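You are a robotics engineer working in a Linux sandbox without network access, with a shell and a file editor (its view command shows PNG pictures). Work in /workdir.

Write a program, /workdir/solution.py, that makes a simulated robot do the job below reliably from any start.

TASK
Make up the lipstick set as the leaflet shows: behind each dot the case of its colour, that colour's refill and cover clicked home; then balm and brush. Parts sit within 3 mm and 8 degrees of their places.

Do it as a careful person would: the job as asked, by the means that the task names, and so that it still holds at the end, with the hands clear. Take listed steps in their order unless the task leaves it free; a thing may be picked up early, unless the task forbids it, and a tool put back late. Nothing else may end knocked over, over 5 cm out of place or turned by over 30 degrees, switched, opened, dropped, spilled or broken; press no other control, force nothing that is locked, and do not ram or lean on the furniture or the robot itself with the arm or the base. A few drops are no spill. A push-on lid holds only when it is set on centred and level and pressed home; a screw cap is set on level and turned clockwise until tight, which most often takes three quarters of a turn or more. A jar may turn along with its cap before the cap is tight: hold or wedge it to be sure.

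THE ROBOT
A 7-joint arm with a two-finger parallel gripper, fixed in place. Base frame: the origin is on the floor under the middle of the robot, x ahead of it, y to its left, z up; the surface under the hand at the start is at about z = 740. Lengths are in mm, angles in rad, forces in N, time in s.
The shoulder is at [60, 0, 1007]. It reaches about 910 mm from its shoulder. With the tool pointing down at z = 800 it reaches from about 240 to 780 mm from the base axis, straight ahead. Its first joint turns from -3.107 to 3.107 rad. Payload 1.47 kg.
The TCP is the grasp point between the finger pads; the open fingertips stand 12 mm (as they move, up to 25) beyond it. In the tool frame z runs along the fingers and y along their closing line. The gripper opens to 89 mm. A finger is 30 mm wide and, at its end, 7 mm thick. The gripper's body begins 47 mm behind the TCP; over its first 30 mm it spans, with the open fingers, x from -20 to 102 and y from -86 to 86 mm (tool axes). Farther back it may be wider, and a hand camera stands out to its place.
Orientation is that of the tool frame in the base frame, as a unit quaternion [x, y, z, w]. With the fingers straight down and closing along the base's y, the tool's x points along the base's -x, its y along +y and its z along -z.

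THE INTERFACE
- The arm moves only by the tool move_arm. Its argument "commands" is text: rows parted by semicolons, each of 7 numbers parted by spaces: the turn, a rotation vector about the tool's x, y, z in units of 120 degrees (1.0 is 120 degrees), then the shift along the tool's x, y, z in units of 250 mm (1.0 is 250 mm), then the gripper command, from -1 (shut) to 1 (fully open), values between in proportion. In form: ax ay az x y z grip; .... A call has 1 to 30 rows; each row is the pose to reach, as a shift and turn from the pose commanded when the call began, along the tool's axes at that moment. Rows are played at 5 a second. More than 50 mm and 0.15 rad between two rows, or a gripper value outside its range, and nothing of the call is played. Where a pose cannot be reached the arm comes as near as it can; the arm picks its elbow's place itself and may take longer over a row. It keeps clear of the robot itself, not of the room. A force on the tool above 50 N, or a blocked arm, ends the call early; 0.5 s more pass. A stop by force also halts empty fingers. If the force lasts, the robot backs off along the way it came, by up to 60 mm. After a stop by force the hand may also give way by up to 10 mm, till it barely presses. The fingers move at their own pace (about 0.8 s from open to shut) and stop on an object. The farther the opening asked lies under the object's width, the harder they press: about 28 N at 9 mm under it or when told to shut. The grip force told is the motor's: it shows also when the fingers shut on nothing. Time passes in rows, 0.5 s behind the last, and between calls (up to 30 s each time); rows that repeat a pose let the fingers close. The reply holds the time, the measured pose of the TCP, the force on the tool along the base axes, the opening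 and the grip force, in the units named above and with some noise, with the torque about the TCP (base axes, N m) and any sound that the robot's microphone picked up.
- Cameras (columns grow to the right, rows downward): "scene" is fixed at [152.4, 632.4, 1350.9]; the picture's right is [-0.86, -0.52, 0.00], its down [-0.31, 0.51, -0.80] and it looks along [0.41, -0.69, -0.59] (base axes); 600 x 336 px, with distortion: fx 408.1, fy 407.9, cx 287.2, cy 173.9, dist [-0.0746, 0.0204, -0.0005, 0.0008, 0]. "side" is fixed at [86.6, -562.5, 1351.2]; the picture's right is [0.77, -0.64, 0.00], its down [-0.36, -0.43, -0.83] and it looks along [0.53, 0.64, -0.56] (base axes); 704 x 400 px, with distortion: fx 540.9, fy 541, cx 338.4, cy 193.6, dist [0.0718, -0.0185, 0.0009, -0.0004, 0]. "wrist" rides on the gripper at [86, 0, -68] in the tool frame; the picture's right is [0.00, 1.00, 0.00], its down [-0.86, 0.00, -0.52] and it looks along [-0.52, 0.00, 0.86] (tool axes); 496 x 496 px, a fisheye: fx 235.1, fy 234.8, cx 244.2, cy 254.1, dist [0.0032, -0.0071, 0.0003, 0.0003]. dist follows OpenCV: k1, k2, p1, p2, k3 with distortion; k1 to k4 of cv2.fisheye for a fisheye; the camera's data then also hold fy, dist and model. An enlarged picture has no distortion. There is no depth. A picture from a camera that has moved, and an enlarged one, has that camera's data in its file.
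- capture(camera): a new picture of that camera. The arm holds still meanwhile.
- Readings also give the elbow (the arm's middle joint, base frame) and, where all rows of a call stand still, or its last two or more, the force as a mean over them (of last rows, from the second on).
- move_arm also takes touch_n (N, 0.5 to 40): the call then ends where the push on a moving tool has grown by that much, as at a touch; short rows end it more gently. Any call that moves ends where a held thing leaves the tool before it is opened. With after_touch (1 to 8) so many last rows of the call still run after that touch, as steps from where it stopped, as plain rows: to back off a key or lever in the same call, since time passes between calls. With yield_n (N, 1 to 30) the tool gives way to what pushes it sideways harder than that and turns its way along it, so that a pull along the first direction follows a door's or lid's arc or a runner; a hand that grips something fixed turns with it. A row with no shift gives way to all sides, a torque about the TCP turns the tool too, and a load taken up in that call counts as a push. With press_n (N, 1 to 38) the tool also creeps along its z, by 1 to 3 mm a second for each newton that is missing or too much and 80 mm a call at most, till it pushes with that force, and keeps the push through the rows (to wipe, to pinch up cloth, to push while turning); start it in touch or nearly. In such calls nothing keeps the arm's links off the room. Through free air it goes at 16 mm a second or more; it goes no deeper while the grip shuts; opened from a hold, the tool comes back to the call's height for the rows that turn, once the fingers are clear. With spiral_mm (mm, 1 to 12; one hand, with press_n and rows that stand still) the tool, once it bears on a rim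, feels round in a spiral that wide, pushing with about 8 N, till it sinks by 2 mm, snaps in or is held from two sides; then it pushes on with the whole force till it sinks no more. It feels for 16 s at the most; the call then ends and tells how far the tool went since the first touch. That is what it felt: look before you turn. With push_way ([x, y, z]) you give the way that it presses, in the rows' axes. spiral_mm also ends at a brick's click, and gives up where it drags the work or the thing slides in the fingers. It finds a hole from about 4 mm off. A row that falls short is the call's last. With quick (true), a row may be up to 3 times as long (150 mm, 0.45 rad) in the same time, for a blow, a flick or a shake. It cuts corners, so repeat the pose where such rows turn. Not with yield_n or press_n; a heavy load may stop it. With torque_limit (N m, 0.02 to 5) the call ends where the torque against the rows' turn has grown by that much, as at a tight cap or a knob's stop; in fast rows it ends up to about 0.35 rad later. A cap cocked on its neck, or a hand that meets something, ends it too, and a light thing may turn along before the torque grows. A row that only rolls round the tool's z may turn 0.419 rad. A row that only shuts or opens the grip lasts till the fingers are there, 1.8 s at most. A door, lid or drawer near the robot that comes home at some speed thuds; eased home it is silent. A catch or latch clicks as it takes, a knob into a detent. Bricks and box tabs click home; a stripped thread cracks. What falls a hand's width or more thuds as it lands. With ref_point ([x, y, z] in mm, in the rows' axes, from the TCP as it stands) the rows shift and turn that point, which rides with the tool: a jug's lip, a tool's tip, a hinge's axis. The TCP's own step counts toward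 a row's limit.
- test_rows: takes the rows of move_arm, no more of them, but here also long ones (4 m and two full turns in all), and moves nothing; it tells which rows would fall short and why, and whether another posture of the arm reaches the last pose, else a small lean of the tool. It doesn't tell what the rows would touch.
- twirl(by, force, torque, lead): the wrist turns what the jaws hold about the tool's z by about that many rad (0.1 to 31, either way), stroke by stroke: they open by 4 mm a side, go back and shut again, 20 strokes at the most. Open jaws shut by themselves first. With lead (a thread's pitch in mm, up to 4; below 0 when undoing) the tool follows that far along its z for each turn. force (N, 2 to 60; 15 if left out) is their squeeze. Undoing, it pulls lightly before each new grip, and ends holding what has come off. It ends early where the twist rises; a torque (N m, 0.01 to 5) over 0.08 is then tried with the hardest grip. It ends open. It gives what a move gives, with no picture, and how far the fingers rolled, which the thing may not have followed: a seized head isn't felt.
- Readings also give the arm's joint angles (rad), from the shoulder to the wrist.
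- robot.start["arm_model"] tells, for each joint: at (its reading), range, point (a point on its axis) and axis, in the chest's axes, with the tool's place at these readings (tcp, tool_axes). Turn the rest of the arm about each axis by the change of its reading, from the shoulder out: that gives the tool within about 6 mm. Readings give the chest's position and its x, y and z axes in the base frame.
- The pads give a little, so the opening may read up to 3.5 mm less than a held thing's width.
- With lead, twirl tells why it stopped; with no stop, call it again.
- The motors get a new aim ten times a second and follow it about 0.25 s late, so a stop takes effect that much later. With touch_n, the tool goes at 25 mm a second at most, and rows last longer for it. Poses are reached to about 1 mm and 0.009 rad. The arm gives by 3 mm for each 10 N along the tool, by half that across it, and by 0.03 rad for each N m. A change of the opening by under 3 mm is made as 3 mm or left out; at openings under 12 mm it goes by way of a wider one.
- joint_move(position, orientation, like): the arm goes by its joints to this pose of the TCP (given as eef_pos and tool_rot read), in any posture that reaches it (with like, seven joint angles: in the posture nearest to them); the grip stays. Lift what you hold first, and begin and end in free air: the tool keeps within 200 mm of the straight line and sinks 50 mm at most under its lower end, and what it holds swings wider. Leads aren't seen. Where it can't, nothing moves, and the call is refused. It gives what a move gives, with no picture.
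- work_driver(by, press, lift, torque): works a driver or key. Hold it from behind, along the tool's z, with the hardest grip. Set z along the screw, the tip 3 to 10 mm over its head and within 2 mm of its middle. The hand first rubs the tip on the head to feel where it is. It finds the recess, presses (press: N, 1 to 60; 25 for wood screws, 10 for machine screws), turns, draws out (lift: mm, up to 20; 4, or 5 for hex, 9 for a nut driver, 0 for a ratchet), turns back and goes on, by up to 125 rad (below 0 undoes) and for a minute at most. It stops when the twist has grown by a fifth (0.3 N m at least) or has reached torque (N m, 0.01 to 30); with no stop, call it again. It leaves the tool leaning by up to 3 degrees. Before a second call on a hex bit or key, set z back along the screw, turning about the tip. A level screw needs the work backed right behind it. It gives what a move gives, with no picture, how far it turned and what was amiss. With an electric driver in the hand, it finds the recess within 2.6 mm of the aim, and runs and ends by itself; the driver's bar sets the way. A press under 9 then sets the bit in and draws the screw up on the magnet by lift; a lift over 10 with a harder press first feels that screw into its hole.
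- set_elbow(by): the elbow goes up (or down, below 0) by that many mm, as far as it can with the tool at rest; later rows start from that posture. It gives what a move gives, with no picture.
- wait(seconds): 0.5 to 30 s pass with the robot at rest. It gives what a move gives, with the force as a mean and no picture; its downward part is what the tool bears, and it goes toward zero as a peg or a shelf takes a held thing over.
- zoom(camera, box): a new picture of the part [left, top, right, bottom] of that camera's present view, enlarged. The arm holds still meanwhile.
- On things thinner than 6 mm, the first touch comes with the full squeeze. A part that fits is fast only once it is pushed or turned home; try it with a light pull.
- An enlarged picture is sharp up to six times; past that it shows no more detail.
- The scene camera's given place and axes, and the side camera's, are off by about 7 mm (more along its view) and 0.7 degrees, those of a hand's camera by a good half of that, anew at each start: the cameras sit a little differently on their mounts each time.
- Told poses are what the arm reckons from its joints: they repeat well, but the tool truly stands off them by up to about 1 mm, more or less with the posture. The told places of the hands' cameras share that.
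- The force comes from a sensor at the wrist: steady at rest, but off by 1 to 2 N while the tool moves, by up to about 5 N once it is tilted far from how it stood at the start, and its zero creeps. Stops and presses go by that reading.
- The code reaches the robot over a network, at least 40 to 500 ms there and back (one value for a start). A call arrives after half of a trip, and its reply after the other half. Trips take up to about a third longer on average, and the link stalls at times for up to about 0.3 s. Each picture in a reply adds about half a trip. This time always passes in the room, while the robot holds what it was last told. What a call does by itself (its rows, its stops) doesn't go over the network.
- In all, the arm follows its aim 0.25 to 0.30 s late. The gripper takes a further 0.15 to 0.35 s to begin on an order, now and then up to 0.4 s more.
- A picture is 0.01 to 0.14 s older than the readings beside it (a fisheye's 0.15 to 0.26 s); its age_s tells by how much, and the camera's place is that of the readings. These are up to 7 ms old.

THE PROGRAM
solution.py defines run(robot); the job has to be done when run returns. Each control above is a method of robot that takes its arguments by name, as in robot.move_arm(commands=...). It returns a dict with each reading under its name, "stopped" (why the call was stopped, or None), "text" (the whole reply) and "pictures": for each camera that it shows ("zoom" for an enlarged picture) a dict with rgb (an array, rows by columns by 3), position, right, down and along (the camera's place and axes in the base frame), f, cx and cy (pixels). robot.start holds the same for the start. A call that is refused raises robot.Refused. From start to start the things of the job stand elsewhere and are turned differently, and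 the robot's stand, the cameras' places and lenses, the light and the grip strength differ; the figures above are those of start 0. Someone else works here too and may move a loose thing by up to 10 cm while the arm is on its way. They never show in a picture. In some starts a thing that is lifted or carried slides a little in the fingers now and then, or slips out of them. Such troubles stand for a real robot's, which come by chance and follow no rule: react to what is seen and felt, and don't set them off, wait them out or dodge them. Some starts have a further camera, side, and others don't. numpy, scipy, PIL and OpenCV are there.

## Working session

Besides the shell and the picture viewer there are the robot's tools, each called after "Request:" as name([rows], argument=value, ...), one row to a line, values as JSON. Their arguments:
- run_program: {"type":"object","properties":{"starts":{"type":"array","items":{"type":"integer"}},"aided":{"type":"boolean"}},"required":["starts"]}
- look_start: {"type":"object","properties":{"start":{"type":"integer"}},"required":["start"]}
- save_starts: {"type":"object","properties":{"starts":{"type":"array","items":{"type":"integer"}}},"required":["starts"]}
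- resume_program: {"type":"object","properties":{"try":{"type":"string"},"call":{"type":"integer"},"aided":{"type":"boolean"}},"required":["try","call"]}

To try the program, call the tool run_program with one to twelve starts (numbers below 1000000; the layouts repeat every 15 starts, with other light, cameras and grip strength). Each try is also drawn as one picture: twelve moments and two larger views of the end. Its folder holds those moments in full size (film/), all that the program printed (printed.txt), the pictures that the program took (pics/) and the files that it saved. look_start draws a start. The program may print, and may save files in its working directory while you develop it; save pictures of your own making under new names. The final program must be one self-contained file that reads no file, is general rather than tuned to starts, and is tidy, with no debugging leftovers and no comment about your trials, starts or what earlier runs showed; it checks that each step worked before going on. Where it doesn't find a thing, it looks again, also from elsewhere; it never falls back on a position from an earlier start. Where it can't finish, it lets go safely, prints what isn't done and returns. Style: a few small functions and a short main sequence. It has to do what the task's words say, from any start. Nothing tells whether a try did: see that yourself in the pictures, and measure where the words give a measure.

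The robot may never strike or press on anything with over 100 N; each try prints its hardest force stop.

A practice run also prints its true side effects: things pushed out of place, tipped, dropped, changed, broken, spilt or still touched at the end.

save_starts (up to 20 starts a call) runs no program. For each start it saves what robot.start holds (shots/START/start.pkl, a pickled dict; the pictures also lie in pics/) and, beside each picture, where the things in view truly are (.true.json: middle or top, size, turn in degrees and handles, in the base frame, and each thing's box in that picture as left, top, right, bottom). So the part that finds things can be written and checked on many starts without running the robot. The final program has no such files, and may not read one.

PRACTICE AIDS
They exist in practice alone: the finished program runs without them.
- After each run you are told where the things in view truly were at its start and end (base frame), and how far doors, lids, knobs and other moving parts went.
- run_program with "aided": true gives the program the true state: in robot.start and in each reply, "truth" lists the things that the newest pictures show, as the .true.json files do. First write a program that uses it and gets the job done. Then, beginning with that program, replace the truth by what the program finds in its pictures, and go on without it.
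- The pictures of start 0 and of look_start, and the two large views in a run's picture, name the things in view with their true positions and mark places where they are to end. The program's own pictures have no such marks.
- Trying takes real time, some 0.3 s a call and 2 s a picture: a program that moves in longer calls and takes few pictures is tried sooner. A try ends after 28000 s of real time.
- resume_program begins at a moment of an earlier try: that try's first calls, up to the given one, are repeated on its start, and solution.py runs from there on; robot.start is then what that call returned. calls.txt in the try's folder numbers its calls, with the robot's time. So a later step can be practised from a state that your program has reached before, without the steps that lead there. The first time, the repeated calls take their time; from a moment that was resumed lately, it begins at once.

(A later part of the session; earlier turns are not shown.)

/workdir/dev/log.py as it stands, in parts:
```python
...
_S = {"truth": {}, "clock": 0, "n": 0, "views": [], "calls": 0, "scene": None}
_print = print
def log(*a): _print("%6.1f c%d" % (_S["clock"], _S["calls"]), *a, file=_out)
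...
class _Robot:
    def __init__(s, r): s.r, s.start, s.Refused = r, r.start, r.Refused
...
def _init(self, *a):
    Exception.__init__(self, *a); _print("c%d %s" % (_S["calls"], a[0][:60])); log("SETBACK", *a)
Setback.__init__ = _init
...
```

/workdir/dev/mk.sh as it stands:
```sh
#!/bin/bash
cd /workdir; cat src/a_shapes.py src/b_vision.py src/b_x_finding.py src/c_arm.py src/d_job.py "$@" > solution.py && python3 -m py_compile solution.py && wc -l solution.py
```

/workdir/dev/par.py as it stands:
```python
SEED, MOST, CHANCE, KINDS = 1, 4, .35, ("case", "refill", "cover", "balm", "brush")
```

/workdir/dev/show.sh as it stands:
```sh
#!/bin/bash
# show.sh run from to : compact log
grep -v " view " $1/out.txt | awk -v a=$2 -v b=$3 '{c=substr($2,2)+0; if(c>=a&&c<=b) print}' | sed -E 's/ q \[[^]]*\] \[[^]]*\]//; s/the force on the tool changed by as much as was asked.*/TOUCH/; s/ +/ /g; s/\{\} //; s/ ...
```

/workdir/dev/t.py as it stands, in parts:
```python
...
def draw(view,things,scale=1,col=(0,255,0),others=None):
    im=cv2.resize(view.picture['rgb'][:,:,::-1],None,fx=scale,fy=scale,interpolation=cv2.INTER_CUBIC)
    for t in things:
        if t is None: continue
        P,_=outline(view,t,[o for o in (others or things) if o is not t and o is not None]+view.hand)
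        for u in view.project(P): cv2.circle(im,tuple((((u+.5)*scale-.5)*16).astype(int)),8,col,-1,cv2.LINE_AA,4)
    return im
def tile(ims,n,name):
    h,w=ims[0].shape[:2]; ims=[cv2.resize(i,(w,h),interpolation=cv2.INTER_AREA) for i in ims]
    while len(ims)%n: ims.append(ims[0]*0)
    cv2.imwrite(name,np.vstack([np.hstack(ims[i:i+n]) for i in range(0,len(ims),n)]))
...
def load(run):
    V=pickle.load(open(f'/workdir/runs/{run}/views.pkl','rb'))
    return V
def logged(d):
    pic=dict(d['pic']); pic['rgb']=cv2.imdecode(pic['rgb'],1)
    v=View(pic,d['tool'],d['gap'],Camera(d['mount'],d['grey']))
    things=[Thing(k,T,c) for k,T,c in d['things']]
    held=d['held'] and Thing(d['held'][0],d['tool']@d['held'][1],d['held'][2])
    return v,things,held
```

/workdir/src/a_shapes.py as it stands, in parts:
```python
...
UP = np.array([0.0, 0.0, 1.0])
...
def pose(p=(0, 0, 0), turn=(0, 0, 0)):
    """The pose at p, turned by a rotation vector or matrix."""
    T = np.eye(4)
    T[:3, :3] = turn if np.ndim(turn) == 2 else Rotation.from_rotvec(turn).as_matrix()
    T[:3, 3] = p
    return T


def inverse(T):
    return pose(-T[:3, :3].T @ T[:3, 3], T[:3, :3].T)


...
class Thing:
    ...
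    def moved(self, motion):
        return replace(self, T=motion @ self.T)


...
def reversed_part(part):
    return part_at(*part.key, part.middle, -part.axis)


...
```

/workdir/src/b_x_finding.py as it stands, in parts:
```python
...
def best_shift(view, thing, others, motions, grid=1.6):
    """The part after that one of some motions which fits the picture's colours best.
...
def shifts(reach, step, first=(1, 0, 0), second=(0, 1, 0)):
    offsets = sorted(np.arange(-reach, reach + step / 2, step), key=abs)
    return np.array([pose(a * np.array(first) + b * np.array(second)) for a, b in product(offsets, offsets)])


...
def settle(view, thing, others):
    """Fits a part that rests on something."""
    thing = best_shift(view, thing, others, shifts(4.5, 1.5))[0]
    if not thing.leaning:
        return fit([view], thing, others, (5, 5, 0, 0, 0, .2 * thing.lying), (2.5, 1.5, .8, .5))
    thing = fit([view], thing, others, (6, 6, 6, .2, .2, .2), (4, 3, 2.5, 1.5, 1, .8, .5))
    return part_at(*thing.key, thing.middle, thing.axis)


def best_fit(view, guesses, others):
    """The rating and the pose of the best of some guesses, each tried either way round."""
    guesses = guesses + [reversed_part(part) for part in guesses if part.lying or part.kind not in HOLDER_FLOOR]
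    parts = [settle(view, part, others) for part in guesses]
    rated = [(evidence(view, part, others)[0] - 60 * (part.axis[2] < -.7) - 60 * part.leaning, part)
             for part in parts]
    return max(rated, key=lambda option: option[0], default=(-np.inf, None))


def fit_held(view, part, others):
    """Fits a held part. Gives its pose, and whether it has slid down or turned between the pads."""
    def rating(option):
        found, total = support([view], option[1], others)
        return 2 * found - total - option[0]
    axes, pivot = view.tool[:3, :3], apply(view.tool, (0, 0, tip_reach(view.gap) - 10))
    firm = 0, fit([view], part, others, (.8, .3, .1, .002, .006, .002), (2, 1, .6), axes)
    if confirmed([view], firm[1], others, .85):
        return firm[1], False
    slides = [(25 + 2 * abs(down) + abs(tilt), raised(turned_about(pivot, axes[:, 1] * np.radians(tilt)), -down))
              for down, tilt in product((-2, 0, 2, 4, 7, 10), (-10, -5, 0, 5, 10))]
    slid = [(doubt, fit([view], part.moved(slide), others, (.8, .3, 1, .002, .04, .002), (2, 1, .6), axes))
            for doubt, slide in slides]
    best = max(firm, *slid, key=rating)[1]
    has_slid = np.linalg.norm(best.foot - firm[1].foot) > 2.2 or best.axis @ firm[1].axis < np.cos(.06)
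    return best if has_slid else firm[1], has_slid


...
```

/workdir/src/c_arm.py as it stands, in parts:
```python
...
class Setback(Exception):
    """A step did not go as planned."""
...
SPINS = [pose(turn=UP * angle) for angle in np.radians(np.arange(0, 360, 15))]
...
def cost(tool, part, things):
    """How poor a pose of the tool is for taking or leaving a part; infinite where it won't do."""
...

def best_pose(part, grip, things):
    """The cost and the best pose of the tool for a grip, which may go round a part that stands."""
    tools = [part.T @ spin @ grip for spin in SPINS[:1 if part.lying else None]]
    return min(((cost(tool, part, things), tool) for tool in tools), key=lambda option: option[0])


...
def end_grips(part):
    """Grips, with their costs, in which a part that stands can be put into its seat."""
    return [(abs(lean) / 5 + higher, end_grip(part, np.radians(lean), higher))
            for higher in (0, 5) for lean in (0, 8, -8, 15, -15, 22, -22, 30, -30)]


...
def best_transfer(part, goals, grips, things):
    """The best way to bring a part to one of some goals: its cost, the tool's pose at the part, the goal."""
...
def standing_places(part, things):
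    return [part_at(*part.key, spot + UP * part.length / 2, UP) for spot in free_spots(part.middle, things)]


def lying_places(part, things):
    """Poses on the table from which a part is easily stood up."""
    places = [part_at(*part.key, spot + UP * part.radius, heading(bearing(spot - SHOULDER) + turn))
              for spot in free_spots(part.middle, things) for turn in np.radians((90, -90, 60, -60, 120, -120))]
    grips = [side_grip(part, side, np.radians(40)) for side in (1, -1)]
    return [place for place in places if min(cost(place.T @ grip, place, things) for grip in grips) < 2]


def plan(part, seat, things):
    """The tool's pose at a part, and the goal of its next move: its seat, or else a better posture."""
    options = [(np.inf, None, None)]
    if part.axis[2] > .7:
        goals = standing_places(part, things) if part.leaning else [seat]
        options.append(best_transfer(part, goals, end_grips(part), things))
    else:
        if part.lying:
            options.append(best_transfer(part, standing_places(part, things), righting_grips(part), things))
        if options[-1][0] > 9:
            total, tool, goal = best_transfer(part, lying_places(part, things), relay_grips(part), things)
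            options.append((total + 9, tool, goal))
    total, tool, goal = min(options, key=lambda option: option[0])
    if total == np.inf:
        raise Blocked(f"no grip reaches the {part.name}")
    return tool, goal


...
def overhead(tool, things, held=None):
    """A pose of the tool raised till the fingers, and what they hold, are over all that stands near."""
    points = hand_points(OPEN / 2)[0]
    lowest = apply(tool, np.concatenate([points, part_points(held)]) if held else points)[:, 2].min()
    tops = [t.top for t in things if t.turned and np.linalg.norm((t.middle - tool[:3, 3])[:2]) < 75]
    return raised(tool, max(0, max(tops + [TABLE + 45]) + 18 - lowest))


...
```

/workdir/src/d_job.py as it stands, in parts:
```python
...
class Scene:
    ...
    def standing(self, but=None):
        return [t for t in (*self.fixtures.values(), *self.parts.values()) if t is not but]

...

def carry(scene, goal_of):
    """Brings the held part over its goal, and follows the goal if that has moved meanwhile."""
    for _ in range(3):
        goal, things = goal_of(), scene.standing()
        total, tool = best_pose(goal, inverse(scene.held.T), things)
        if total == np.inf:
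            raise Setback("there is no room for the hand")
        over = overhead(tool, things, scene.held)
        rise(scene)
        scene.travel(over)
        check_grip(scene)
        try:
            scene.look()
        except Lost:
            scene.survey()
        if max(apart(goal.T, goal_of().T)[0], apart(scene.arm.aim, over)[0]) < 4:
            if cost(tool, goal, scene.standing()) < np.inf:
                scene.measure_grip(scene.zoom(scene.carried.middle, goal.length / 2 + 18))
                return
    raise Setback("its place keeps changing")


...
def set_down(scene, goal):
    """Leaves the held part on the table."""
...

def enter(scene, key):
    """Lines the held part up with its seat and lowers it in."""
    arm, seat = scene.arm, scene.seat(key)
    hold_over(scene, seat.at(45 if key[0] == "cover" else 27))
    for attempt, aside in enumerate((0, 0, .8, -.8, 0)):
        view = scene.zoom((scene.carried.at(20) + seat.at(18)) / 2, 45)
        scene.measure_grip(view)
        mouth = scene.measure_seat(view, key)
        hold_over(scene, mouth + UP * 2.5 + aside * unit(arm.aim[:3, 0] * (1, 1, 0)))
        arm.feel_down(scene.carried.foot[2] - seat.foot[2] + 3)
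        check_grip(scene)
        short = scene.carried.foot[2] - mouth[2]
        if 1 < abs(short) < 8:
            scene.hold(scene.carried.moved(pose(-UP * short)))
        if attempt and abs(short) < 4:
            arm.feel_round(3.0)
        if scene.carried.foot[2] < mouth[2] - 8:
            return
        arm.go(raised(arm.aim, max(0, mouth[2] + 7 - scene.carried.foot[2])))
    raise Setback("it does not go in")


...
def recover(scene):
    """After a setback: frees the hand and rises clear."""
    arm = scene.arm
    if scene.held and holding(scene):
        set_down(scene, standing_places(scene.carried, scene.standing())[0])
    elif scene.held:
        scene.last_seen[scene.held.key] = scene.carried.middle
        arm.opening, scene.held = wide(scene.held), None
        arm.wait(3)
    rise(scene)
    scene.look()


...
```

View /workdir/v/a.png

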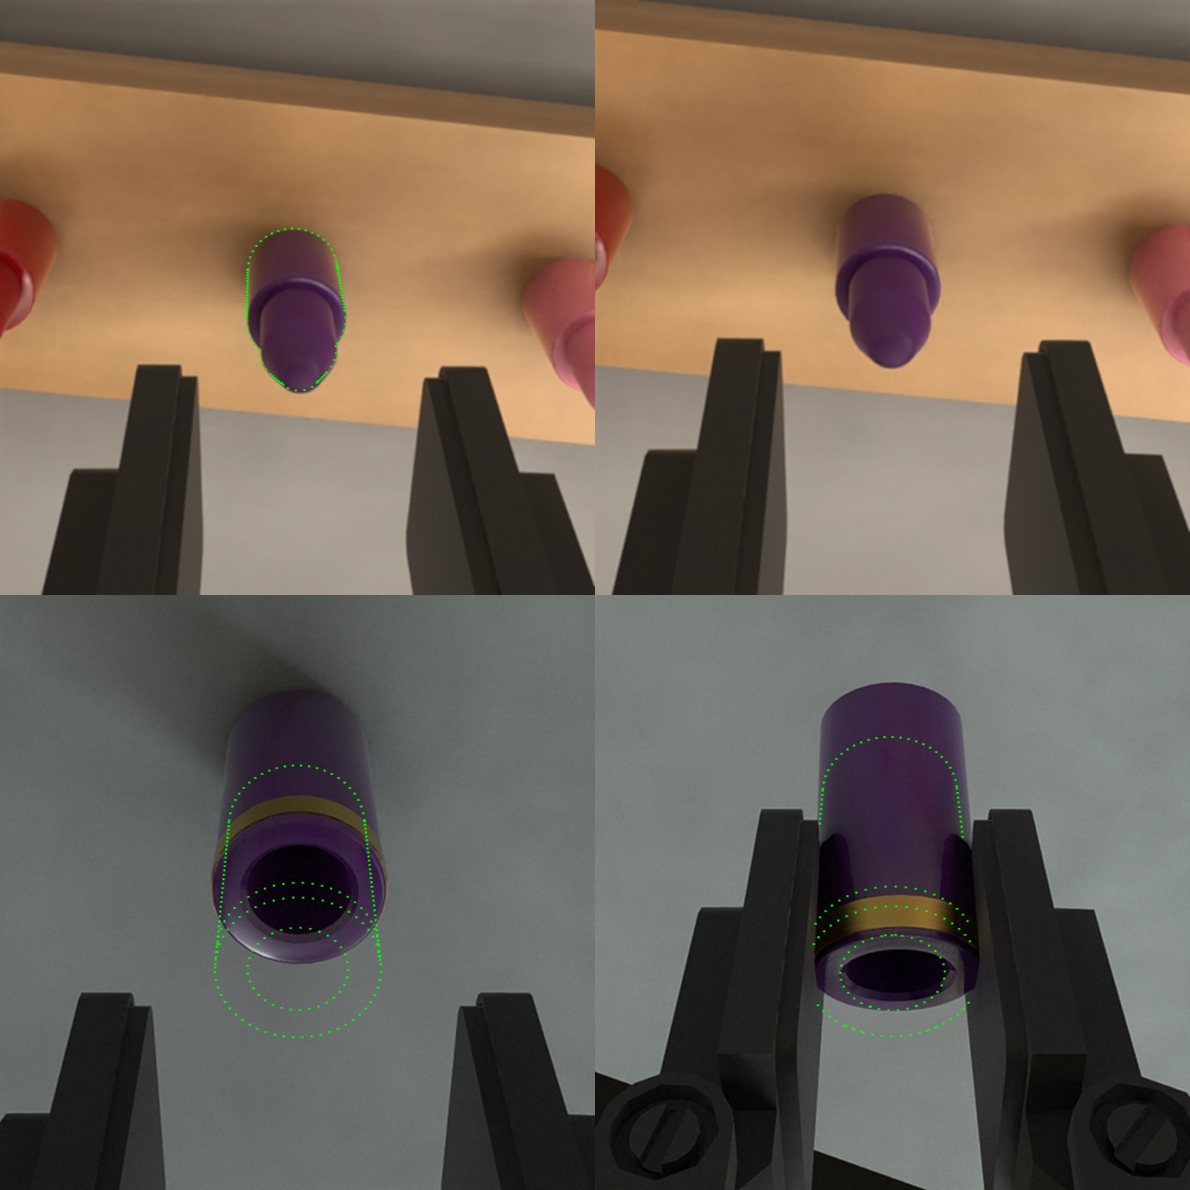

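```bash
cd /workdir && python3 - <<'E'
import re
def sub(f,a,b):
    s=open(f).read(); assert s.count(a)==1,(f,a,s.count(a)); open(f,'w').write(s.replace(a,b))
F='src/b_x_finding.py'
sub(F,'''    thing = best_shift(view, thing, others, shifts(4.5, 1.5))[0]
    if not thing.leaning:''','''    if not thing.leaning:''')
sub(F,'''    parts = [settle(view, part, others) for part in guesses]
''','''    guesses += [best_shift(view, part, others, shifts(4.5, 1.5))[0] for part in guesses]
    parts = [settle(view, part, others) for part in guesses]
''')
sub(F,'''product((-2, 0, 2, 4, 7, 10), (-10, -5, 0, 5, 10))]''','''product((-2, 0, 2, 4, 7, 10), (0, 5, -5, 10, -10, 16, -16, 23, -23))]''')
F='src/c_arm.py'
sub(F,'''def best_pose(part, grip, things):
    """The cost and the best pose of the tool for a grip, which may go round a part that stands."""
    tools = [part.T @ spin @ grip for spin in SPINS[:1 if part.lying else None]]
''','''def best_pose(part, grip, things, held=False):
    """The cost and the best pose of the tool for a grip, which may go round a part that stands or is held."""
    tools = [part.T @ spin @ grip for spin in SPINS[:1 if part.lying and not held else None]]
''')
sub(F,'''            options.append((total + 9, tool, goal))
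''','''            options.append((total + 9, tool, goal))
        if options[-1][0] == np.inf and not part.lying:
            upended = reversed_part(part)
            _, tool, goal = best_transfer(upended, standing_places(part, things), end_grips(part), things)
            options.append((20, tool, reversed_part(goal)) if goal else options[0])
''')
F='src/d_job.py'
sub(F,'''def carry(scene, goal_of):
    """Brings the held part over its goal, and follows the goal if that has moved meanwhile."""
    for _ in range(3):
        goal, things = goal_of(), scene.standing()
        total, tool = best_pose(goal, inverse(scene.held.T), things)
        if total == np.inf:
            raise Setback("there is no room for the hand")
        over = overhead(tool, things, scene.held)
''','''def pose_for(scene, goal):
    """The pose of the tool that has the held part just short of a goal, if there is room for the hand."""
    total, tool = best_pose(goal.moved(pose(UP * 2.5)), inverse(scene.held.T), scene.standing(), held=True)
    return tool if total < np.inf else None


def carry(scene, goal_of):
    """Brings the held part over its goal, and follows the goal if that has moved meanwhile."""
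    for _ in range(3):
        goal = goal_of()
        tool = pose_for(scene, goal)
        if tool is None:
            raise Setback("there is no room for the hand")
        over = overhead(tool, scene.standing(), scene.held)
''')
sub(F,'''            if cost(tool, goal, scene.standing()) < np.inf:
                scene.measure_grip''','''            if cost(tool, scene.held.moved(tool), scene.standing()) < np.inf:
                scene.measure_grip''')
sub(F,'''def enter(scene, key):''','''def put_aside(scene):
    """Leaves the held part on the table in any posture that the grip allows."""
    part, things = scene.carried, scene.standing()
    upright = standing_places(part, things)
    for goal in upright + lying_places(part, things) + [reversed_part(place) for place in upright]:
        if pose_for(scene, goal) is not None:
            return set_down(scene, goal)
    raise Setback(f"there is no place for the {part.name}")


def enter(scene, key):''')
sub(F,'''        set_down(scene, standing_places(scene.carried, scene.standing())[0])''','''        put_aside(scene)''')
E
sed -n '/^def set_down/,/^def put_aside/p' src/d_job.py; cat dev/t5.py; sed -n 1,40p dev/mock.py
```

```text
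def set_down(scene, goal):
    """Leaves the held part on the table."""
    arm = scene.arm
    carry(scene, lambda: goal)
    hold_over(scene, goal.foot + UP * 10, goal.axis)
    touched = arm.feel_down(scene.carried.foot[2] - goal.foot[2] + 6)
    check_grip(scene)
    arm.go(raised(arm.aim, .3 * touched))
    middle = scene.carried.middle
    let_go(scene, part_at(*goal.key, (*middle[:2], goal.middle[2]), goal.axis))


def put_aside(scene):
exec(open('/workdir/dev/t.py').read())
rng=np.random.default_rng(int(sys.argv[1])); res=[]; t0=time.time()
for run in sys.argv[2:]:
    for d in load(run):
        if not(d['args'] and d['held']): continue
        v,things,held=logged(d); tr=d['truth'].get(tname(held))
        if not tr: continue
        p,slid=fit_held(v,held,things); e=p.middle-tr['centre']
        if slid or np.abs(e).max()>2.2: print(run,d['calls'],held.name,'slid' if slid else '',p.foot-held.foot,np.degrees(np.cross(held.axis,p.axis)).round(1),'err',e,tr['tilt'])
        elif rng.random()<.3:
            pivot=apply(v.tool,(0,0,15+rng.uniform(-5,5))); dn,tl=rng.uniform(0,8),rng.uniform(-8,8)
            q,slid=fit_held(v,p.moved(inverse(raised(turned_about(pivot,v.tool[:3,1]*np.radians(tl)),-dn))),things)
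            res.append((np.hypot(*(q.foot-p.foot)[:2]),abs((q.foot-p.foot)[2]),np.degrees(np.linalg.norm(np.cross(q.axis,p.axis)))))
            if res[-1][0]>1.5: print('   synth',run,d['calls'],held.name,round(dn,1),round(tl,1),slid,np.array(res[-1]))
print(len(res),np.percentile(res,[50,80,95],axis=0).round(2).tolist(),time.time()-t0)
"""crude stand-in robot: python3 dev/mock.py layout [events]"""
import sys,os,pickle,time
src=open('/workdir/solution.py').read(); os.makedirs('/tmp/mock'+sys.argv[1],exist_ok=True); os.chdir('/tmp/mock'+sys.argv[1])
exec(compile(src,'solution.py','exec'))
LAY=pickle.load(open('/workdir/dev/layouts.pkl','rb'))
def tname(p): return {'balm':'lip balm pot','brush':'lip brush'}.get(p.kind,f'{p.colour} lipstick {p.kind}')
t4=open('/workdir/dev/t4.py').read(); exec(t4[t4.index('def world'):t4.index('if __name__')])
RGB=dict(purple=(70,40,85),pink=(170,100,120),red=(140,35,35),orange=(190,95,40))
LENS=pickle.load(open('/workdir/shots/0/start.pkl','rb'))['pictures']['wrist']
rng=np.random.default_rng(0)
class Mock:
    class Refused(Exception): pass
    def __init__(s,k,ev):
        s.st,s.ho,s.lf,s.P=world(k); s.T=tool_pose((470,0,1040),np.pi); s.cmd=s.T; s.gap=89; s.held=None; s.clock=0; s.ev=ev; s.clicked=set(); s.n=0; s.grips=0
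        s.cam=Camera(NOMINAL_MOUNT@pose((1,-2,2),(.004,-.005,.003))); s.start=s.reply(); s.start['pictures']={'wrist':LENS}
    def all(s): return [s.st,s.ho,s.lf,*s.P.values()]+([s.held.moved(s.T)] if s.held else [])
    def reply(s,stopped=None,heard=None,F=0):
        return {'eef_pos':list(s.T[:3,3].round(1)),'tool_rot':list(Rotation.from_matrix(s.T[:3,:3]).as_quat().round(3)),'finger_gap':s.gap,'gripper_force':0,'force':[0,0,F],'stopped':stopped,'heard':heard,'joint angles':[0]*7,'clock':s.clock,
          'truth':[dict(name=tname(p),centre=p.middle,tilt=np.degrees(np.arccos(min(1,p.axis[2]))).round()) for p in s.all()[3:]]}
    def joint_move(s,position,orientation,like): s.T=s.cmd=pose(position,Rotation.from_quat(orientation).as_matrix()); return s.reply()
    def wait(s,seconds): return s.reply()
    def floor(s,p):
        if p.lying: return ground(p.middle,[s.st,s.ho])+p.radius
        z=ground(p.foot,[s.st,s.ho])
        for t in [s.st,s.ho,*s.P.values()]:
            for f in sockets(p.kind,t):
                d=np.hypot(*(f-p.foot)[:2])
                if t.kind=='case':
                    if d<15: return f[2]+1.5*(p.key not in s.clicked) if d<1.2+4*(p.foot[2]<f[2]+8) else t.top+20*(p.kind=='cover')
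                elif d<1.1: z=f[2]
        return z
    def move_arm(s,commands,touch_n=None,press_n=None,spiral_mm=None,push_way=None):
        rows=np.array([[float(v) for v in r.split()] for r in commands.split(';')]); assert len(rows)<=30 and np.isfinite(rows).all()
        c0=prev=s.cmd; s.clock+=.5; F=0; heard=None
        for r in rows:
            T=c0@pose(r[3:6]*250,r[:3]*np.radians(120)); d,a=apart(prev,T); assert d<=50 and a<=.15 and abs(r[6])<=1,(d,a); prev=T; s.clock+=.2
            s.cmd=T; s.T=pose(rng.normal(0,.15,3))@T
            if s.held:
                p=s.held.moved(s.T); pen=s.floor(p)-p.foot[2]
                if pen>1.5 and touch_n: s.T=raised(s.T,pen); s.cmd=raised(T,pen); return s.reply('touch',F=3)
```

```bash
cd /workdir && (timeout 560 python3 dev/t5.py 1 013_start5 013_start8 014_start0 012_start8 > /tmp/a.txt 2>&1 & timeout 560 python3 dev/t5.py 2 013_start11 013_start14 014_start3 012_start7 > /tmp/b.txt 2>&1; wait; cat /tmp/a.txt /tmp/b.txt)
```

```text
   synth 013_start5 346 orange cover 1.5 -6.7 True [2.38 2.08 2.82]
   synth 013_start8 121 orange case 1.7 5.3 True [2.13 1.04 2.88]
013_start8 380 orange cover  [-1.18  0.39  0.02] [ 0.   0.1 -0. ] err [ 0.03 -0.33 -2.28] 0
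   synth 013_start8 430 red cover 2.3 -3.0 False [2.15 2.33 2.98]
014_start0 71 purple case slid [10.6   5.96  0.46] [  9.7 -16.6  -0. ] err [-0.92 -0.7  -0.67] 18
014_start0 159 pink case  [ 0.07 -0.73  1.09] [ 0.  0. -0.] err [-1.06  1.18  2.89] 1
014_start0 416 purple cover slid [ 2.18  0.29 -0.75] [ 0.9 -3.4  0. ] err [-1.66 -0.75 -1.19] 0
41 [[0.58, 0.69, 0.57], [0.95, 1.33, 1.57], [2.13, 2.98, 2.98]] 121.24377226829529
   synth 013_start11 407 brush 0.3 3.2 False [3.16 0.41 3.17]
   synth 014_start3 558 brush 1.9 -6.8 True [5.76 1.84 6.57]
   synth 012_start7 57 purple case 2.3 -0.2 False [2.11 2.22 0.01]
   synth 012_start7 377 orange cover 1.4 -3.1 False [1.78 1.53 3.09]
012_start7 442 red cover slid [-0.1  -0.72  3.18] [-1.6 -0.9 -0. ] err [-1.6   0.33 -0.41] 0
012_start7 444 red cover slid [ 0.82 -1.84  2.43] [-3.8 -2.2 -0. ] err [-2.02  0.95 -0.79] 0
45 [[0.66, 0.82, 0.49], [0.93, 1.59, 1.58], [2.04, 2.29, 3.2]] 127.44352841377258
```

```bash
cd /workdir && python3 - <<'E'
s=open('dev/log.py').read()
s=s.replace('''Exception.__init__(self, *a); _print("c%d %s" % (_S["calls"], a[0][:60])); log("SETBACK", *a)''','''Exception.__init__(self, *a); log("SETBACK", *a)
    if _S.get("said") != (_S["calls"], a[0]): _print("c%d %s" % (_S["calls"], a[0][:60]))
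    _S["said"] = _S["calls"], a[0]''')
open('dev/log.py','w').write(s)
E
echo 'SEED, MOST, CHANCE, KINDS = 2, 6, .5, ("case", "refill", "cover", "balm", "brush")' > dev/par.py; dev/mk.sh dev/log.py dev/par.py dev/drop.py
```

```text
1777 solution.py
```

Request:
run_program(starts=[4,6,7,9], aided=true)

```text
start 4: the program ran to its end; ended at 795 s after 516 calls; force stops 0; side effects: none; picture: runs/015_start4/film.png
truly, at the start (base frame, mm): lipstick stand middle [499.0, 4.0, 755.0], turned 166.0 degrees; red lipstick case middle [512.0, 229.0, 760.0], turned -74.0 degrees; pink lipstick case middle [647.0, 11.0, 760.0], turned -99.0 degrees; orange lipstick case middle [474.0, 185.0, 760.0], turned -95.0 degrees; purple lipstick case middle [599.0, 175.0, 760.0], turned -94.0 degrees; lip brush middle [615.0, -370.0, 795.0], turned -94.0 degrees; lip balm pot middle [495.0, -228.0, 758.0], turned 120.0 degrees; red lipstick refill middle [625.0, -220.0, 775.0], turned -94.0 degrees; red lipstick cover middle [679.0, 54.0, 762.0], turned -85.0 degrees; pink lipstick refill middle [618.0, -320.0, 775.0], turned -94.0 degrees; pink lipstick cover middle [688.0, 234.0, 762.0], turned -129.0 degrees; orange lipstick refill middle [629.0, -170.0, 775.0], turned -94.0 degrees; orange lipstick cover middle [639.0, 135.0, 762.0], turned -101.0 degrees; purple lipstick refill middle [622.0, -270.0, 775.0], turned -94.0 degrees; purple lipstick cover middle [569.0, 312.0, 762.0], turned -98.0 degrees
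truly, at the end (base frame, mm): lipstick stand middle [499.0, 4.0, 755.0], turned 166.0 degrees; red lipstick case middle [576.0, -1.0, 772.0], turned -103.0 degrees; pink lipstick case middle [527.0, 12.0, 772.0], turned -110.0 degrees; orange lipstick case middle [478.0, 23.0, 772.0], turned -135.0 degrees; purple lipstick case middle [430.0, 35.0, 772.0], turned -96.0 degrees; lip brush middle [541.0, -37.0, 802.0], turned 11.0 degrees; lip balm pot middle [445.0, -11.0, 770.0], turned 43.0 degrees; red lipstick refill middle [576.0, -1.0, 803.0], turned -94.0 degrees; red lipstick cover middle [576.0, -1.0, 815.0], turned -115.0 degrees; pink lipstick refill middle [527.0, 12.0, 803.0], turned -4.0 degrees; pink lipstick cover middle [527.0, 12.0, 815.0], turned -137.0 degrees; orange lipstick refill middle [478.0, 23.0, 803.0], turned -36.0 degrees; orange lipstick cover middle [478.0, 23.0, 815.0], turned -112.0 degrees; purple lipstick refill middle [430.0, 35.0, 803.0], turned 10.0 degrees; purple lipstick cover middle [430.0, 35.0, 815.0], turned -128.0 degrees; refill holder middle [620.0, -270.0, 752.0], turned -94.0 degrees
c52 TEST DROP purple case
c107 TEST DROP pink case
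c170 TEST DROP purple refill
c277 TEST DROP red refill
c383 TEST DROP orange cover
c411 TEST DROP pink cover
The set is made up.
clock 795 cpu 84 views 142

start 6: the program ran to its end; ended at 929 s after 619 calls; force stops 0; side effects: none; picture: runs/015_start6/film.png
truly, at the start (base frame, mm): lipstick stand middle [552.0, -47.0, 755.0], turned -57.0 degrees; red lipstick case middle [483.0, 129.0, 760.0], turned -99.0 degrees; pink lipstick case middle [537.0, 151.0, 760.0], turned -121.0 degrees; orange lipstick case middle [463.0, 282.0, 760.0], turned -71.0 degrees; purple lipstick case middle [625.0, 126.0, 760.0], turned -60.0 degrees; lip brush middle [688.0, -408.0, 795.0], turned -93.0 degrees; lip balm pot middle [692.0, -14.0, 758.0], turned 107.0 degrees; red lipstick refill middle [696.0, -258.0, 775.0], turned -93.0 degrees; red lipstick cover middle [718.0, 208.0, 762.0], turned -90.0 degrees; pink lipstick refill middle [721.0, -500.0, 748.0], turned 161.0 degrees; pink lipstick cover middle [562.0, 277.0, 762.0], turned -121.0 degrees; orange lipstick refill middle [699.0, -209.0, 775.0], turned -93.0 degrees; orange lipstick cover middle [735.0, 87.0, 762.0], turned -101.0 degrees; purple lipstick refill middle [694.0, -308.0, 775.0], turned -93.0 degrees; purple lipstick cover middle [644.0, 288.0, 762.0], turned -120.0 degrees
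truly, at the end (base frame, mm): lipstick stand middle [552.0, -47.0, 755.0], turned -57.0 degrees; red lipstick case middle [500.0, 8.0, 772.0], turned 138.0 degrees; pink lipstick case middle [527.0, -34.0, 772.0], turned -180.0 degrees; orange lipstick case middle [554.0, -76.0, 772.0], turned -126.0 degrees; purple lipstick case middle [581.0, -118.0, 772.0], turned -88.0 degrees; lip brush middle [550.0, 11.0, 802.0], turned 177.0 degrees; lip balm pot middle [602.0, -74.0, 770.0], turned 137.0 degrees; red lipstick refill middle [500.0, 8.0, 803.0], turned 71.0 degrees; red lipstick cover middle [500.0, 8.0, 815.0], turned -135.0 degrees; pink lipstick refill middle [527.0, -34.0, 803.0], turned 23.0 degrees; pink lipstick cover middle [527.0, -34.0, 815.0], turned 179.0 degrees; orange lipstick refill middle [554.0, -76.0, 803.0], turned -48.0 degrees; orange lipstick cover middle [554.0, -76.0, 815.0], turned -161.0 degrees; purple lipstick refill middle [581.0, -118.0, 803.0], turned -127.0 degrees; purple lipstick cover middle [581.0, -118.0, 815.0], turned -165.0 degrees
c53 TEST DROP purple case
c92 TEST DROP orange case
c101 the fingers met something
c108 the fingers met something
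c115 the fingers met something
c122 the fingers met something
Giving up for now: the fingers met something
c158 TEST DROP red case
c249 TEST DROP purple refill
c369 TEST DROP pink refill
c405 TEST DROP red refill
The set is made up.
clock 929 cpu 108 views 177

start 7: the program ran to its end; ended at 938 s after 608 calls; force stops 0; side effects: none; picture: runs/015_start7/film.png
truly, at the start (base frame, mm): lipstick stand middle [408.0, -135.0, 755.0], turned -89.0 degrees; red lipstick case middle [490.0, 386.0, 760.0], turned -77.0 degrees; pink lipstick case middle [466.0, 167.0, 760.0], turned -86.0 degrees; orange lipstick case middle [611.0, 417.0, 760.0], turned -98.0 degrees; purple lipstick case middle [687.0, 234.0, 760.0], turned -98.0 degrees; lip brush middle [617.0, -167.0, 795.0], turned -68.0 degrees; lip balm pot middle [514.0, -257.0, 758.0], turned 156.0 degrees; red lipstick refill middle [561.0, -28.0, 775.0], turned -68.0 degrees; red lipstick cover middle [637.0, 331.0, 762.0], turned -70.0 degrees; pink lipstick refill middle [599.0, -121.0, 775.0], turned -68.0 degrees; pink lipstick cover middle [697.0, 342.0, 762.0], turned -101.0 degrees; orange lipstick refill middle [543.0, 18.0, 775.0], turned -68.0 degrees; orange lipstick cover middle [525.0, 243.0, 750.0], turned -148.0 degrees; purple lipstick refill middle [580.0, -75.0, 775.0], turned -68.0 degrees; purple lipstick cover middle [561.0, 455.0, 762.0], turned -109.0 degrees; refill holder middle [580.0, -75.0, 752.0], turned -68.0 degrees
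truly, at the end (base frame, mm): lipstick stand middle [408.0, -135.0, 755.0], turned -89.0 degrees; red lipstick case middle [392.0, -60.0, 772.0], turned -64.0 degrees; pink lipstick case middle [394.0, -111.0, 772.0], turned -165.0 degrees; orange lipstick case middle [395.0, -160.0, 772.0], turned -173.0 degrees; purple lipstick case middle [396.0, -211.0, 772.0], turned -143.0 degrees; lip brush middle [437.0, -85.0, 802.0], turned -53.0 degrees; lip balm pot middle [437.0, -184.0, 770.0], turned 175.0 degrees; red lipstick refill middle [392.0, -60.0, 803.0], turned -114.0 degrees; red lipstick cover middle [392.0, -60.0, 815.0], turned -161.0 degrees; pink lipstick refill middle [394.0, -111.0, 803.0], turned -73.0 degrees; pink lipstick cover middle [394.0, -111.0, 815.0], turned 120.0 degrees; orange lipstick refill middle [395.0, -160.0, 803.0], turned -83.0 degrees; orange lipstick cover middle [393.0, -139.0, 780.0], turned 88.0 degrees; purple lipstick refill middle [396.0, -211.0, 803.0], turned -69.0 degrees; purple lipstick cover middle [396.0, -211.0, 815.0], turned 154.0 degrees; refill holder middle [579.0, -75.0, 752.0], turned -68.0 degrees
c115 TEST DROP red case
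c177 TEST DROP purple refill
c245 TEST DROP pink refill
c347 TEST DROP purple cover
c416 TEST DROP orange cover
c424 no grip reaches the orange cover
c424 the orange cover is wedged in
c426 no grip reaches the orange cover
c426 the orange cover is wedged in
c428 no grip reaches the orange cover
c428 the orange cover is wedged in
c430 no grip reaches the orange cover
c430 the orange cover is wedged in
Giving up for now: the orange cover is wedged in
c440 TEST DROP pink cover
c533 no grip reaches the orange cover
c533 the orange cover is wedged in
c535 no grip reaches the orange cover
c535 the orange cover is wedged in
c537 no grip reaches the orange cover
c537 the orange cover is wedged in
c539 no grip reaches the orange cover
c539 the orange cover is wedged in
c541 no grip reaches the orange cover
c541 the orange cover is wedged in
Giving up for now: the orange cover is wedged in
c587 no grip reaches the orange cover
c587 the orange cover is wedged in
c589 no grip reaches the orange cover
c589 the orange cover is wedged in
c591 no grip reaches the orange cover
c591 the orange cover is wedged in
c593 no grip reaches the orange cover
c593 the orange cover is wedged in
c595 no grip reaches the orange cover
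c595 the orange cover is wedged in
Giving up for now: the orange cover is wedged in
c595 no grip reaches the orange cover
c595 the orange cover is wedged in
c597 no grip reaches the orange cover
c597 the orange cover is wedged in
c599 no grip reaches the orange cover
c599 the orange cover is wedged in
c601 no grip reaches the orange cover
c601 the orange cover is wedged in
c603 no grip reaches the orange cover
c603 the orange cover is wedged in
Giving up for now: the orange cover is wedged in
Not done: orange cover
clock 938 cpu 137 views 177

start 9: the program ran to its end; ended at 1036 s after 594 calls; force stops 0; side effects: none; picture: runs/015_start9/film.png
truly, at the start (base frame, mm): lipstick stand middle [566.0, -97.0, 755.0], turned -152.0 degrees; red lipstick case middle [481.0, 152.0, 760.0], turned -111.0 degrees; pink lipstick case middle [510.0, 68.0, 760.0], turned -93.0 degrees; orange lipstick case middle [530.0, 129.0, 760.0], turned -93.0 degrees; purple lipstick case middle [558.0, 32.0, 760.0], turned 22.0 degrees; lip brush middle [570.0, -490.0, 795.0], turned -110.0 degrees; lip balm pot middle [428.0, -340.0, 758.0], turned 13.0 degrees; red lipstick refill middle [620.0, -349.0, 775.0], turned -110.0 degrees; red lipstick cover middle [617.0, 120.0, 762.0], turned -119.0 degrees; pink lipstick refill middle [587.0, -443.0, 775.0], turned -110.0 degrees; pink lipstick cover middle [752.0, 184.0, 762.0], turned -87.0 degrees; orange lipstick refill middle [568.0, -226.0, 748.0], turned 175.0 degrees; orange lipstick cover middle [666.0, 79.0, 762.0], turned -128.0 degrees; purple lipstick refill middle [603.0, -396.0, 775.0], turned -110.0 degrees; purple lipstick cover middle [599.0, 174.0, 750.0], turned -20.0 degrees
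truly, at the end (base frame, mm): lipstick stand middle [566.0, -97.0, 755.0], turned -152.0 degrees; red lipstick case middle [626.0, -49.0, 772.0], turned -127.0 degrees; pink lipstick case middle [582.0, -73.0, 772.0], turned -107.0 degrees; orange lipstick case middle [538.0, -96.0, 772.0], turned -84.0 degrees; purple lipstick case middle [494.0, -120.0, 772.0], turned -8.0 degrees; lip brush middle [625.0, -99.0, 802.0], turned -125.0 degrees; lip balm pot middle [535.0, -145.0, 770.0], turned -2.0 degrees; red lipstick refill middle [626.0, -49.0, 803.0], turned 42.0 degrees; red lipstick cover middle [626.0, -49.0, 815.0], turned -134.0 degrees; pink lipstick refill middle [582.0, -73.0, 803.0], turned -20.0 degrees; pink lipstick cover middle [582.0, -73.0, 815.0], turned -102.0 degrees; orange lipstick refill middle [538.0, -96.0, 803.0], turned 76.0 degrees; orange lipstick cover middle [538.0, -96.0, 815.0], turned -129.0 degrees; purple lipstick refill middle [494.0, -120.0, 803.0], turned 9.0 degrees; purple lipstick cover middle [494.0, -120.0, 815.0], turned -131.0 degrees
c53 TEST DROP purple case
c60 it is not where it was
c116 TEST DROP orange case
c197 TEST DROP purple refill
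c249 TEST DROP orange refill
c328 TEST DROP red refill
c430 TEST DROP purple cover
The set is made up.
clock 1036 cpu 86 views 167
```

```bash
cd /workdir && dev/show.sh runs/015_start6 92 135 200 | cut -c1-170 | grep -v "forget" | head -60; dev/show.sh runs/015_start7 416 426 200; cat > dev/pv.py <<'E'
exec(open('/workdir/dev/t.py').read())
# pv.py run:call ...  draws the views taken at these calls
ims=[]
for a in sys.argv[1:]:
    run,c=a.split(':')
    for d in load(run):
        if d['calls']==int(c):
            v,things,held=logged(d); ims.append(draw(v,[t for t in things if t.turned]+[held],1.0,others=things))
tile(ims,min(3,len(ims)),'/workdir/v/a.png')
E
```

```text
 141.1 c92 mv 3 [553.5 -76.7 858.8] [-30. 0.2 0.1] F [ 0. 0.1 -0.1] g 0.0 21.0 
 141.1 c92 SETBACK TEST DROP orange case
 146.3 c94 mv 2 [553.5 -76.7 858.8] [-30. 0.2 0.1] F [-0.1 0.1 0. ] g 32.0 0.1 
 146.3 c96 seen orange case [550.7 -68.48 784.22] [-0.14 0.5 0.85] True [1212.71 0.93 0.94] err [-1.3 -0.48 0.22] tilt 31
 146.3 c96 == PLAN orange case [550.7 -68.48 784.22] [ 46. -15. -28.] (->, array([ 440., -140., 760.]), array([0., 0., 1.])) cost 0.0
 154.7 c97 mv 15 [546.4 -53.5 861.8] [ 46.1 -15.6 -27.6] F [ 0.3 -0.1 -0.2] g 32.0 0.1 
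 154.7 c99 seen orange case [551.28 -69.06 784.91] [-0.14 0.5 0.85] True [830.01 0.79 0.97] err [-0.72 -1.06 0.91] tilt 31
 156.3 c100 mv 2 [547.4 -53.7 862.3] [ 46.5 -15.8 -27.2] F [ 0.1 -0.4 -0.1] g 32.0 0.1 
 158.8 c101 mv 11 {touch_n: 4.0} [547.2 -54.8 826.8] [ 46.5 -15.8 -27.2] F [ 0.2 -0.4 0.8] g 32.0 0.0 stopped in row 9: TOUCH
 158.8 c101 SETBACK the fingers met something
 159.7 c102 mv 2 [546.9 -54.1 862.7] [ 46.5 -15.7 -27.3] F [ 0.1 -0.3 0.3] g 32.0 0.0 
 159.7 c103 == PLAN orange case [551.28 -69.06 784.91] [ 46. -16. -27.] (->, array([ 440., -140., 760.]), array([0., 0., 1.])) cost 0.0
 161.5 c104 mv 4 [546.9 -54.2 862.5] [ 46.5 -15.8 -27.2] F [ 0.2 -0.2 0.3] g 32.0 0.1 
 161.5 c106 seen orange case [551.28 -68.72 784.32] [-0.13 0.52 0.85] True [794.81 0.77 0.96] err [-0.72 -0.72 0.32] tilt 33
 163.1 c107 mv 2 [547.8 -53.5 863. ] [ 47. -16.9 -28.1] F [ 0.4 -0.2 0.2] g 32.0 0.0 
 165.5 c108 mv 11 {touch_n: 4.0} [547.6 -53.3 826.3] [ 46.9 -16.8 -28. ] F [-0.2 0.3 1. ] g 32.0 0.3 stopped in row 9: TOUCH
 165.5 c108 SETBACK the fingers met something
 166.5 c109 mv 2 [548. -53.7 862.7] [ 47. -16.7 -28. ] F [ 0.2 -0.3 0.3] g 32.0 0.0 
 166.5 c110 == PLAN orange case [551.28 -68.72 784.32] [ 47. -17. -28.] (->, array([ 440., -140., 760.]), array([0., 0., 1.])) cost 0.0
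 168.3 c111 mv 4 [548. -53.7 862.6] [ 47. -16.7 -28. ] F [ 0.3 -0.2 0.2] g 32.0 0.1 
 168.3 c113 seen orange case [552.13 -68.36 784.89] [-0.12 0.54 0.84] True [791.94 0.76 0.97] err [ 0.13 -0.36 0.89] tilt 33
 169.8 c114 mv 2 [549. -52.5 862.8] [ 47.2 -18.2 -28.2] F [0.1 0.1 0.3] g 32.0 0.0 
 172.4 c115 mv 11 {touch_n: 4.0} [548.3 -52.7 826.4] [ 47.2 -18.2 -28.2] F [-0.2 0.4 1.5] g 32.0 0.3 stopped in row 10: TOUCH
 172.4 c115 SETBACK the fingers met something
 173.3 c116 mv 2 [548.5 -53. 863.1] [ 47.2 -18.3 -28.2] F [0.3 0. 0. ] g 32.0 0.1 
 173.3 c117 == PLAN orange case [552.13 -68.36 784.89] [ 47. -18. -28.] (->, array([ 440., -140., 760.]), array([0., 0., 1.])) cost 0.0
 175.2 c118 mv 4 [548.6 -52.9 863. ] [ 47.3 -18.4 -28.1] F [0.3 0.1 0.1] g 32.0 0.0 
 175.2 c120 seen orange case [552.12 -67.91 785.1 ] [-0.11 0.55 0.83] True [774.42 0.75 0.96] err [ 0.12 -0.91 1.1 ] tilt 35
 176.7 c121 mv 2 [549.2 -52. 862.9] [ 47.9 -19.5 -28.9] F [ 0.3 -0.1 -0.1] g 32.0 0.1 
 179.2 c122 mv 11 {touch_n: 4.0} [549.4 -51.7 826.6] [ 47.9 -19.5 -28.9] F [0.3 0. 0.5] g 32.0 0.1 stopped in row 10: TOUCH
 179.2 c122 SETBACK the fingers met something
 179.2 c122 PRINT Giving up for now: the fingers met something
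 179.2 c122 == PLAN pink case [536.15 149.26 760. ] [15. -0. 0.] -> seat cost 0.0
 182.0 c123 mv 10 [536.9 149.7 825.9] [14.8 -0.1 0. ] F [0.2 0. 0.1] g 32.0 0.0 
 182.0 c125 seen pink case [536.51 150.01 760. ] [0. 0. 1.] True [1011.05 0.85 0.98] err [-0.49 -0.99 0. ] tilt 0
 183.5 c126 mv 2 [536.8 149.5 825.8] [14.8 -0.1 0. ] F [0.1 0. 0.1] g 32.0 0.0 
 185.7 c127 mv 8 {touch_n: 4.0} [536.4 149.7 795.1] [14.8 -0.1 0. ] F [0.1 0. 0. ] g 32.0 0.1 
 187.1 c128 mv 4 {touch_n: 3.5} [536.5 150. 789.4] [14.8 -0.1 0. ] F [-0.1 0.2 -0.4] g 32.0 0.1 
 188.9 c129 mv 3 [536.5 150. 789.6] [14.8 -0.1 0. ] F [ 0. 0.2 -0.2] g 20.4 26.6 
 190.1 c130 mv 3 [536.1 149.7 852.6] [14.8 -0.1 0. ] F [ 0.1 -0.1 -0.3] g 20.4 27.1 
 193.2 c131 mv 12 [526.6 -33.9 874.7] [-45.2 -0.2 -0.2] F [ 0.1 0.1 -0.4] g 20.4 26.6 
 193.2 c133 grip pink case foot [ 0.11 0. 49.4 ] -> [-0.17 0.44 49.38] turn [-0. 0.2 0. ] [674.76 0.75 0.86] err [-1.03 -0.02 0.32] tilt 0
 196.6 c134 mv 12 {touch_n: 4.0} [527. -33.4 828.2] [-45. -0.2 -0.2] F [ 0. -0.1 0.1] g 20.4 27.1 
 197.6 c135 mv 2 {touch_n: 4.0} [526.5 -34.6 828.4] [-45.2 -0.1 -0.1] F [-0.3 0.1 -0.2] g 20.4 27.0 
 625.0 c416 mv 3 [ 392.5 -160.6 897.9] [-59.8 -0. 0. ] F [-0.3 -0.5 0.5] g 0.0 18.9 
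 625.0 c416 SETBACK TEST DROP orange cover
 630.1 c418 mv 2 [ 392.5 -160.6 897.9] [-59.8 -0. 0. ] F [-0.2 -0.4 0.2] g 31.9 0.0 
 630.1 c420 seen orange cover [ 397.63 -167.91 814.51] [0. 0. 1.] False [328.97 0.76 0.44] err [ 4.63 -28.91 34.51] tilt 90
 630.1 c421 seen orange cover [ 397.59 -167.91 814.51] [0. 0. 1.] False [310.5 0.75 0.43] err [ 4.59 -28.91 34.51] tilt 90
 639.5 c422 mv 12 [ 540.6 -130.2 925.1] [-0.1 14.7 0.1] F [-0.2 -0.5 0.5] g 88.7 0.1 
 639.5 c424 seen orange cover [ 391.87 -140.18 780.5 ] [-1. 0.02 0. ] True [1022.3 0.86 0.81] err [-1.13 -1.18 0.5 ] tilt 90
 639.5 c424 SETBACK no grip reaches the orange cover
 639.5 c424 SETBACK the orange cover is wedged in
 644.2 c425 mv 2 [ 540.4 -130.2 924.9] [-0.1 14.7 0.1] F [-0.5 -0.4 0.6] g 88.7 0.1 
 644.2 c426 SETBACK no grip reaches the orange cover
 644.2 c426 SETBACK the orange cover is wedged in
```

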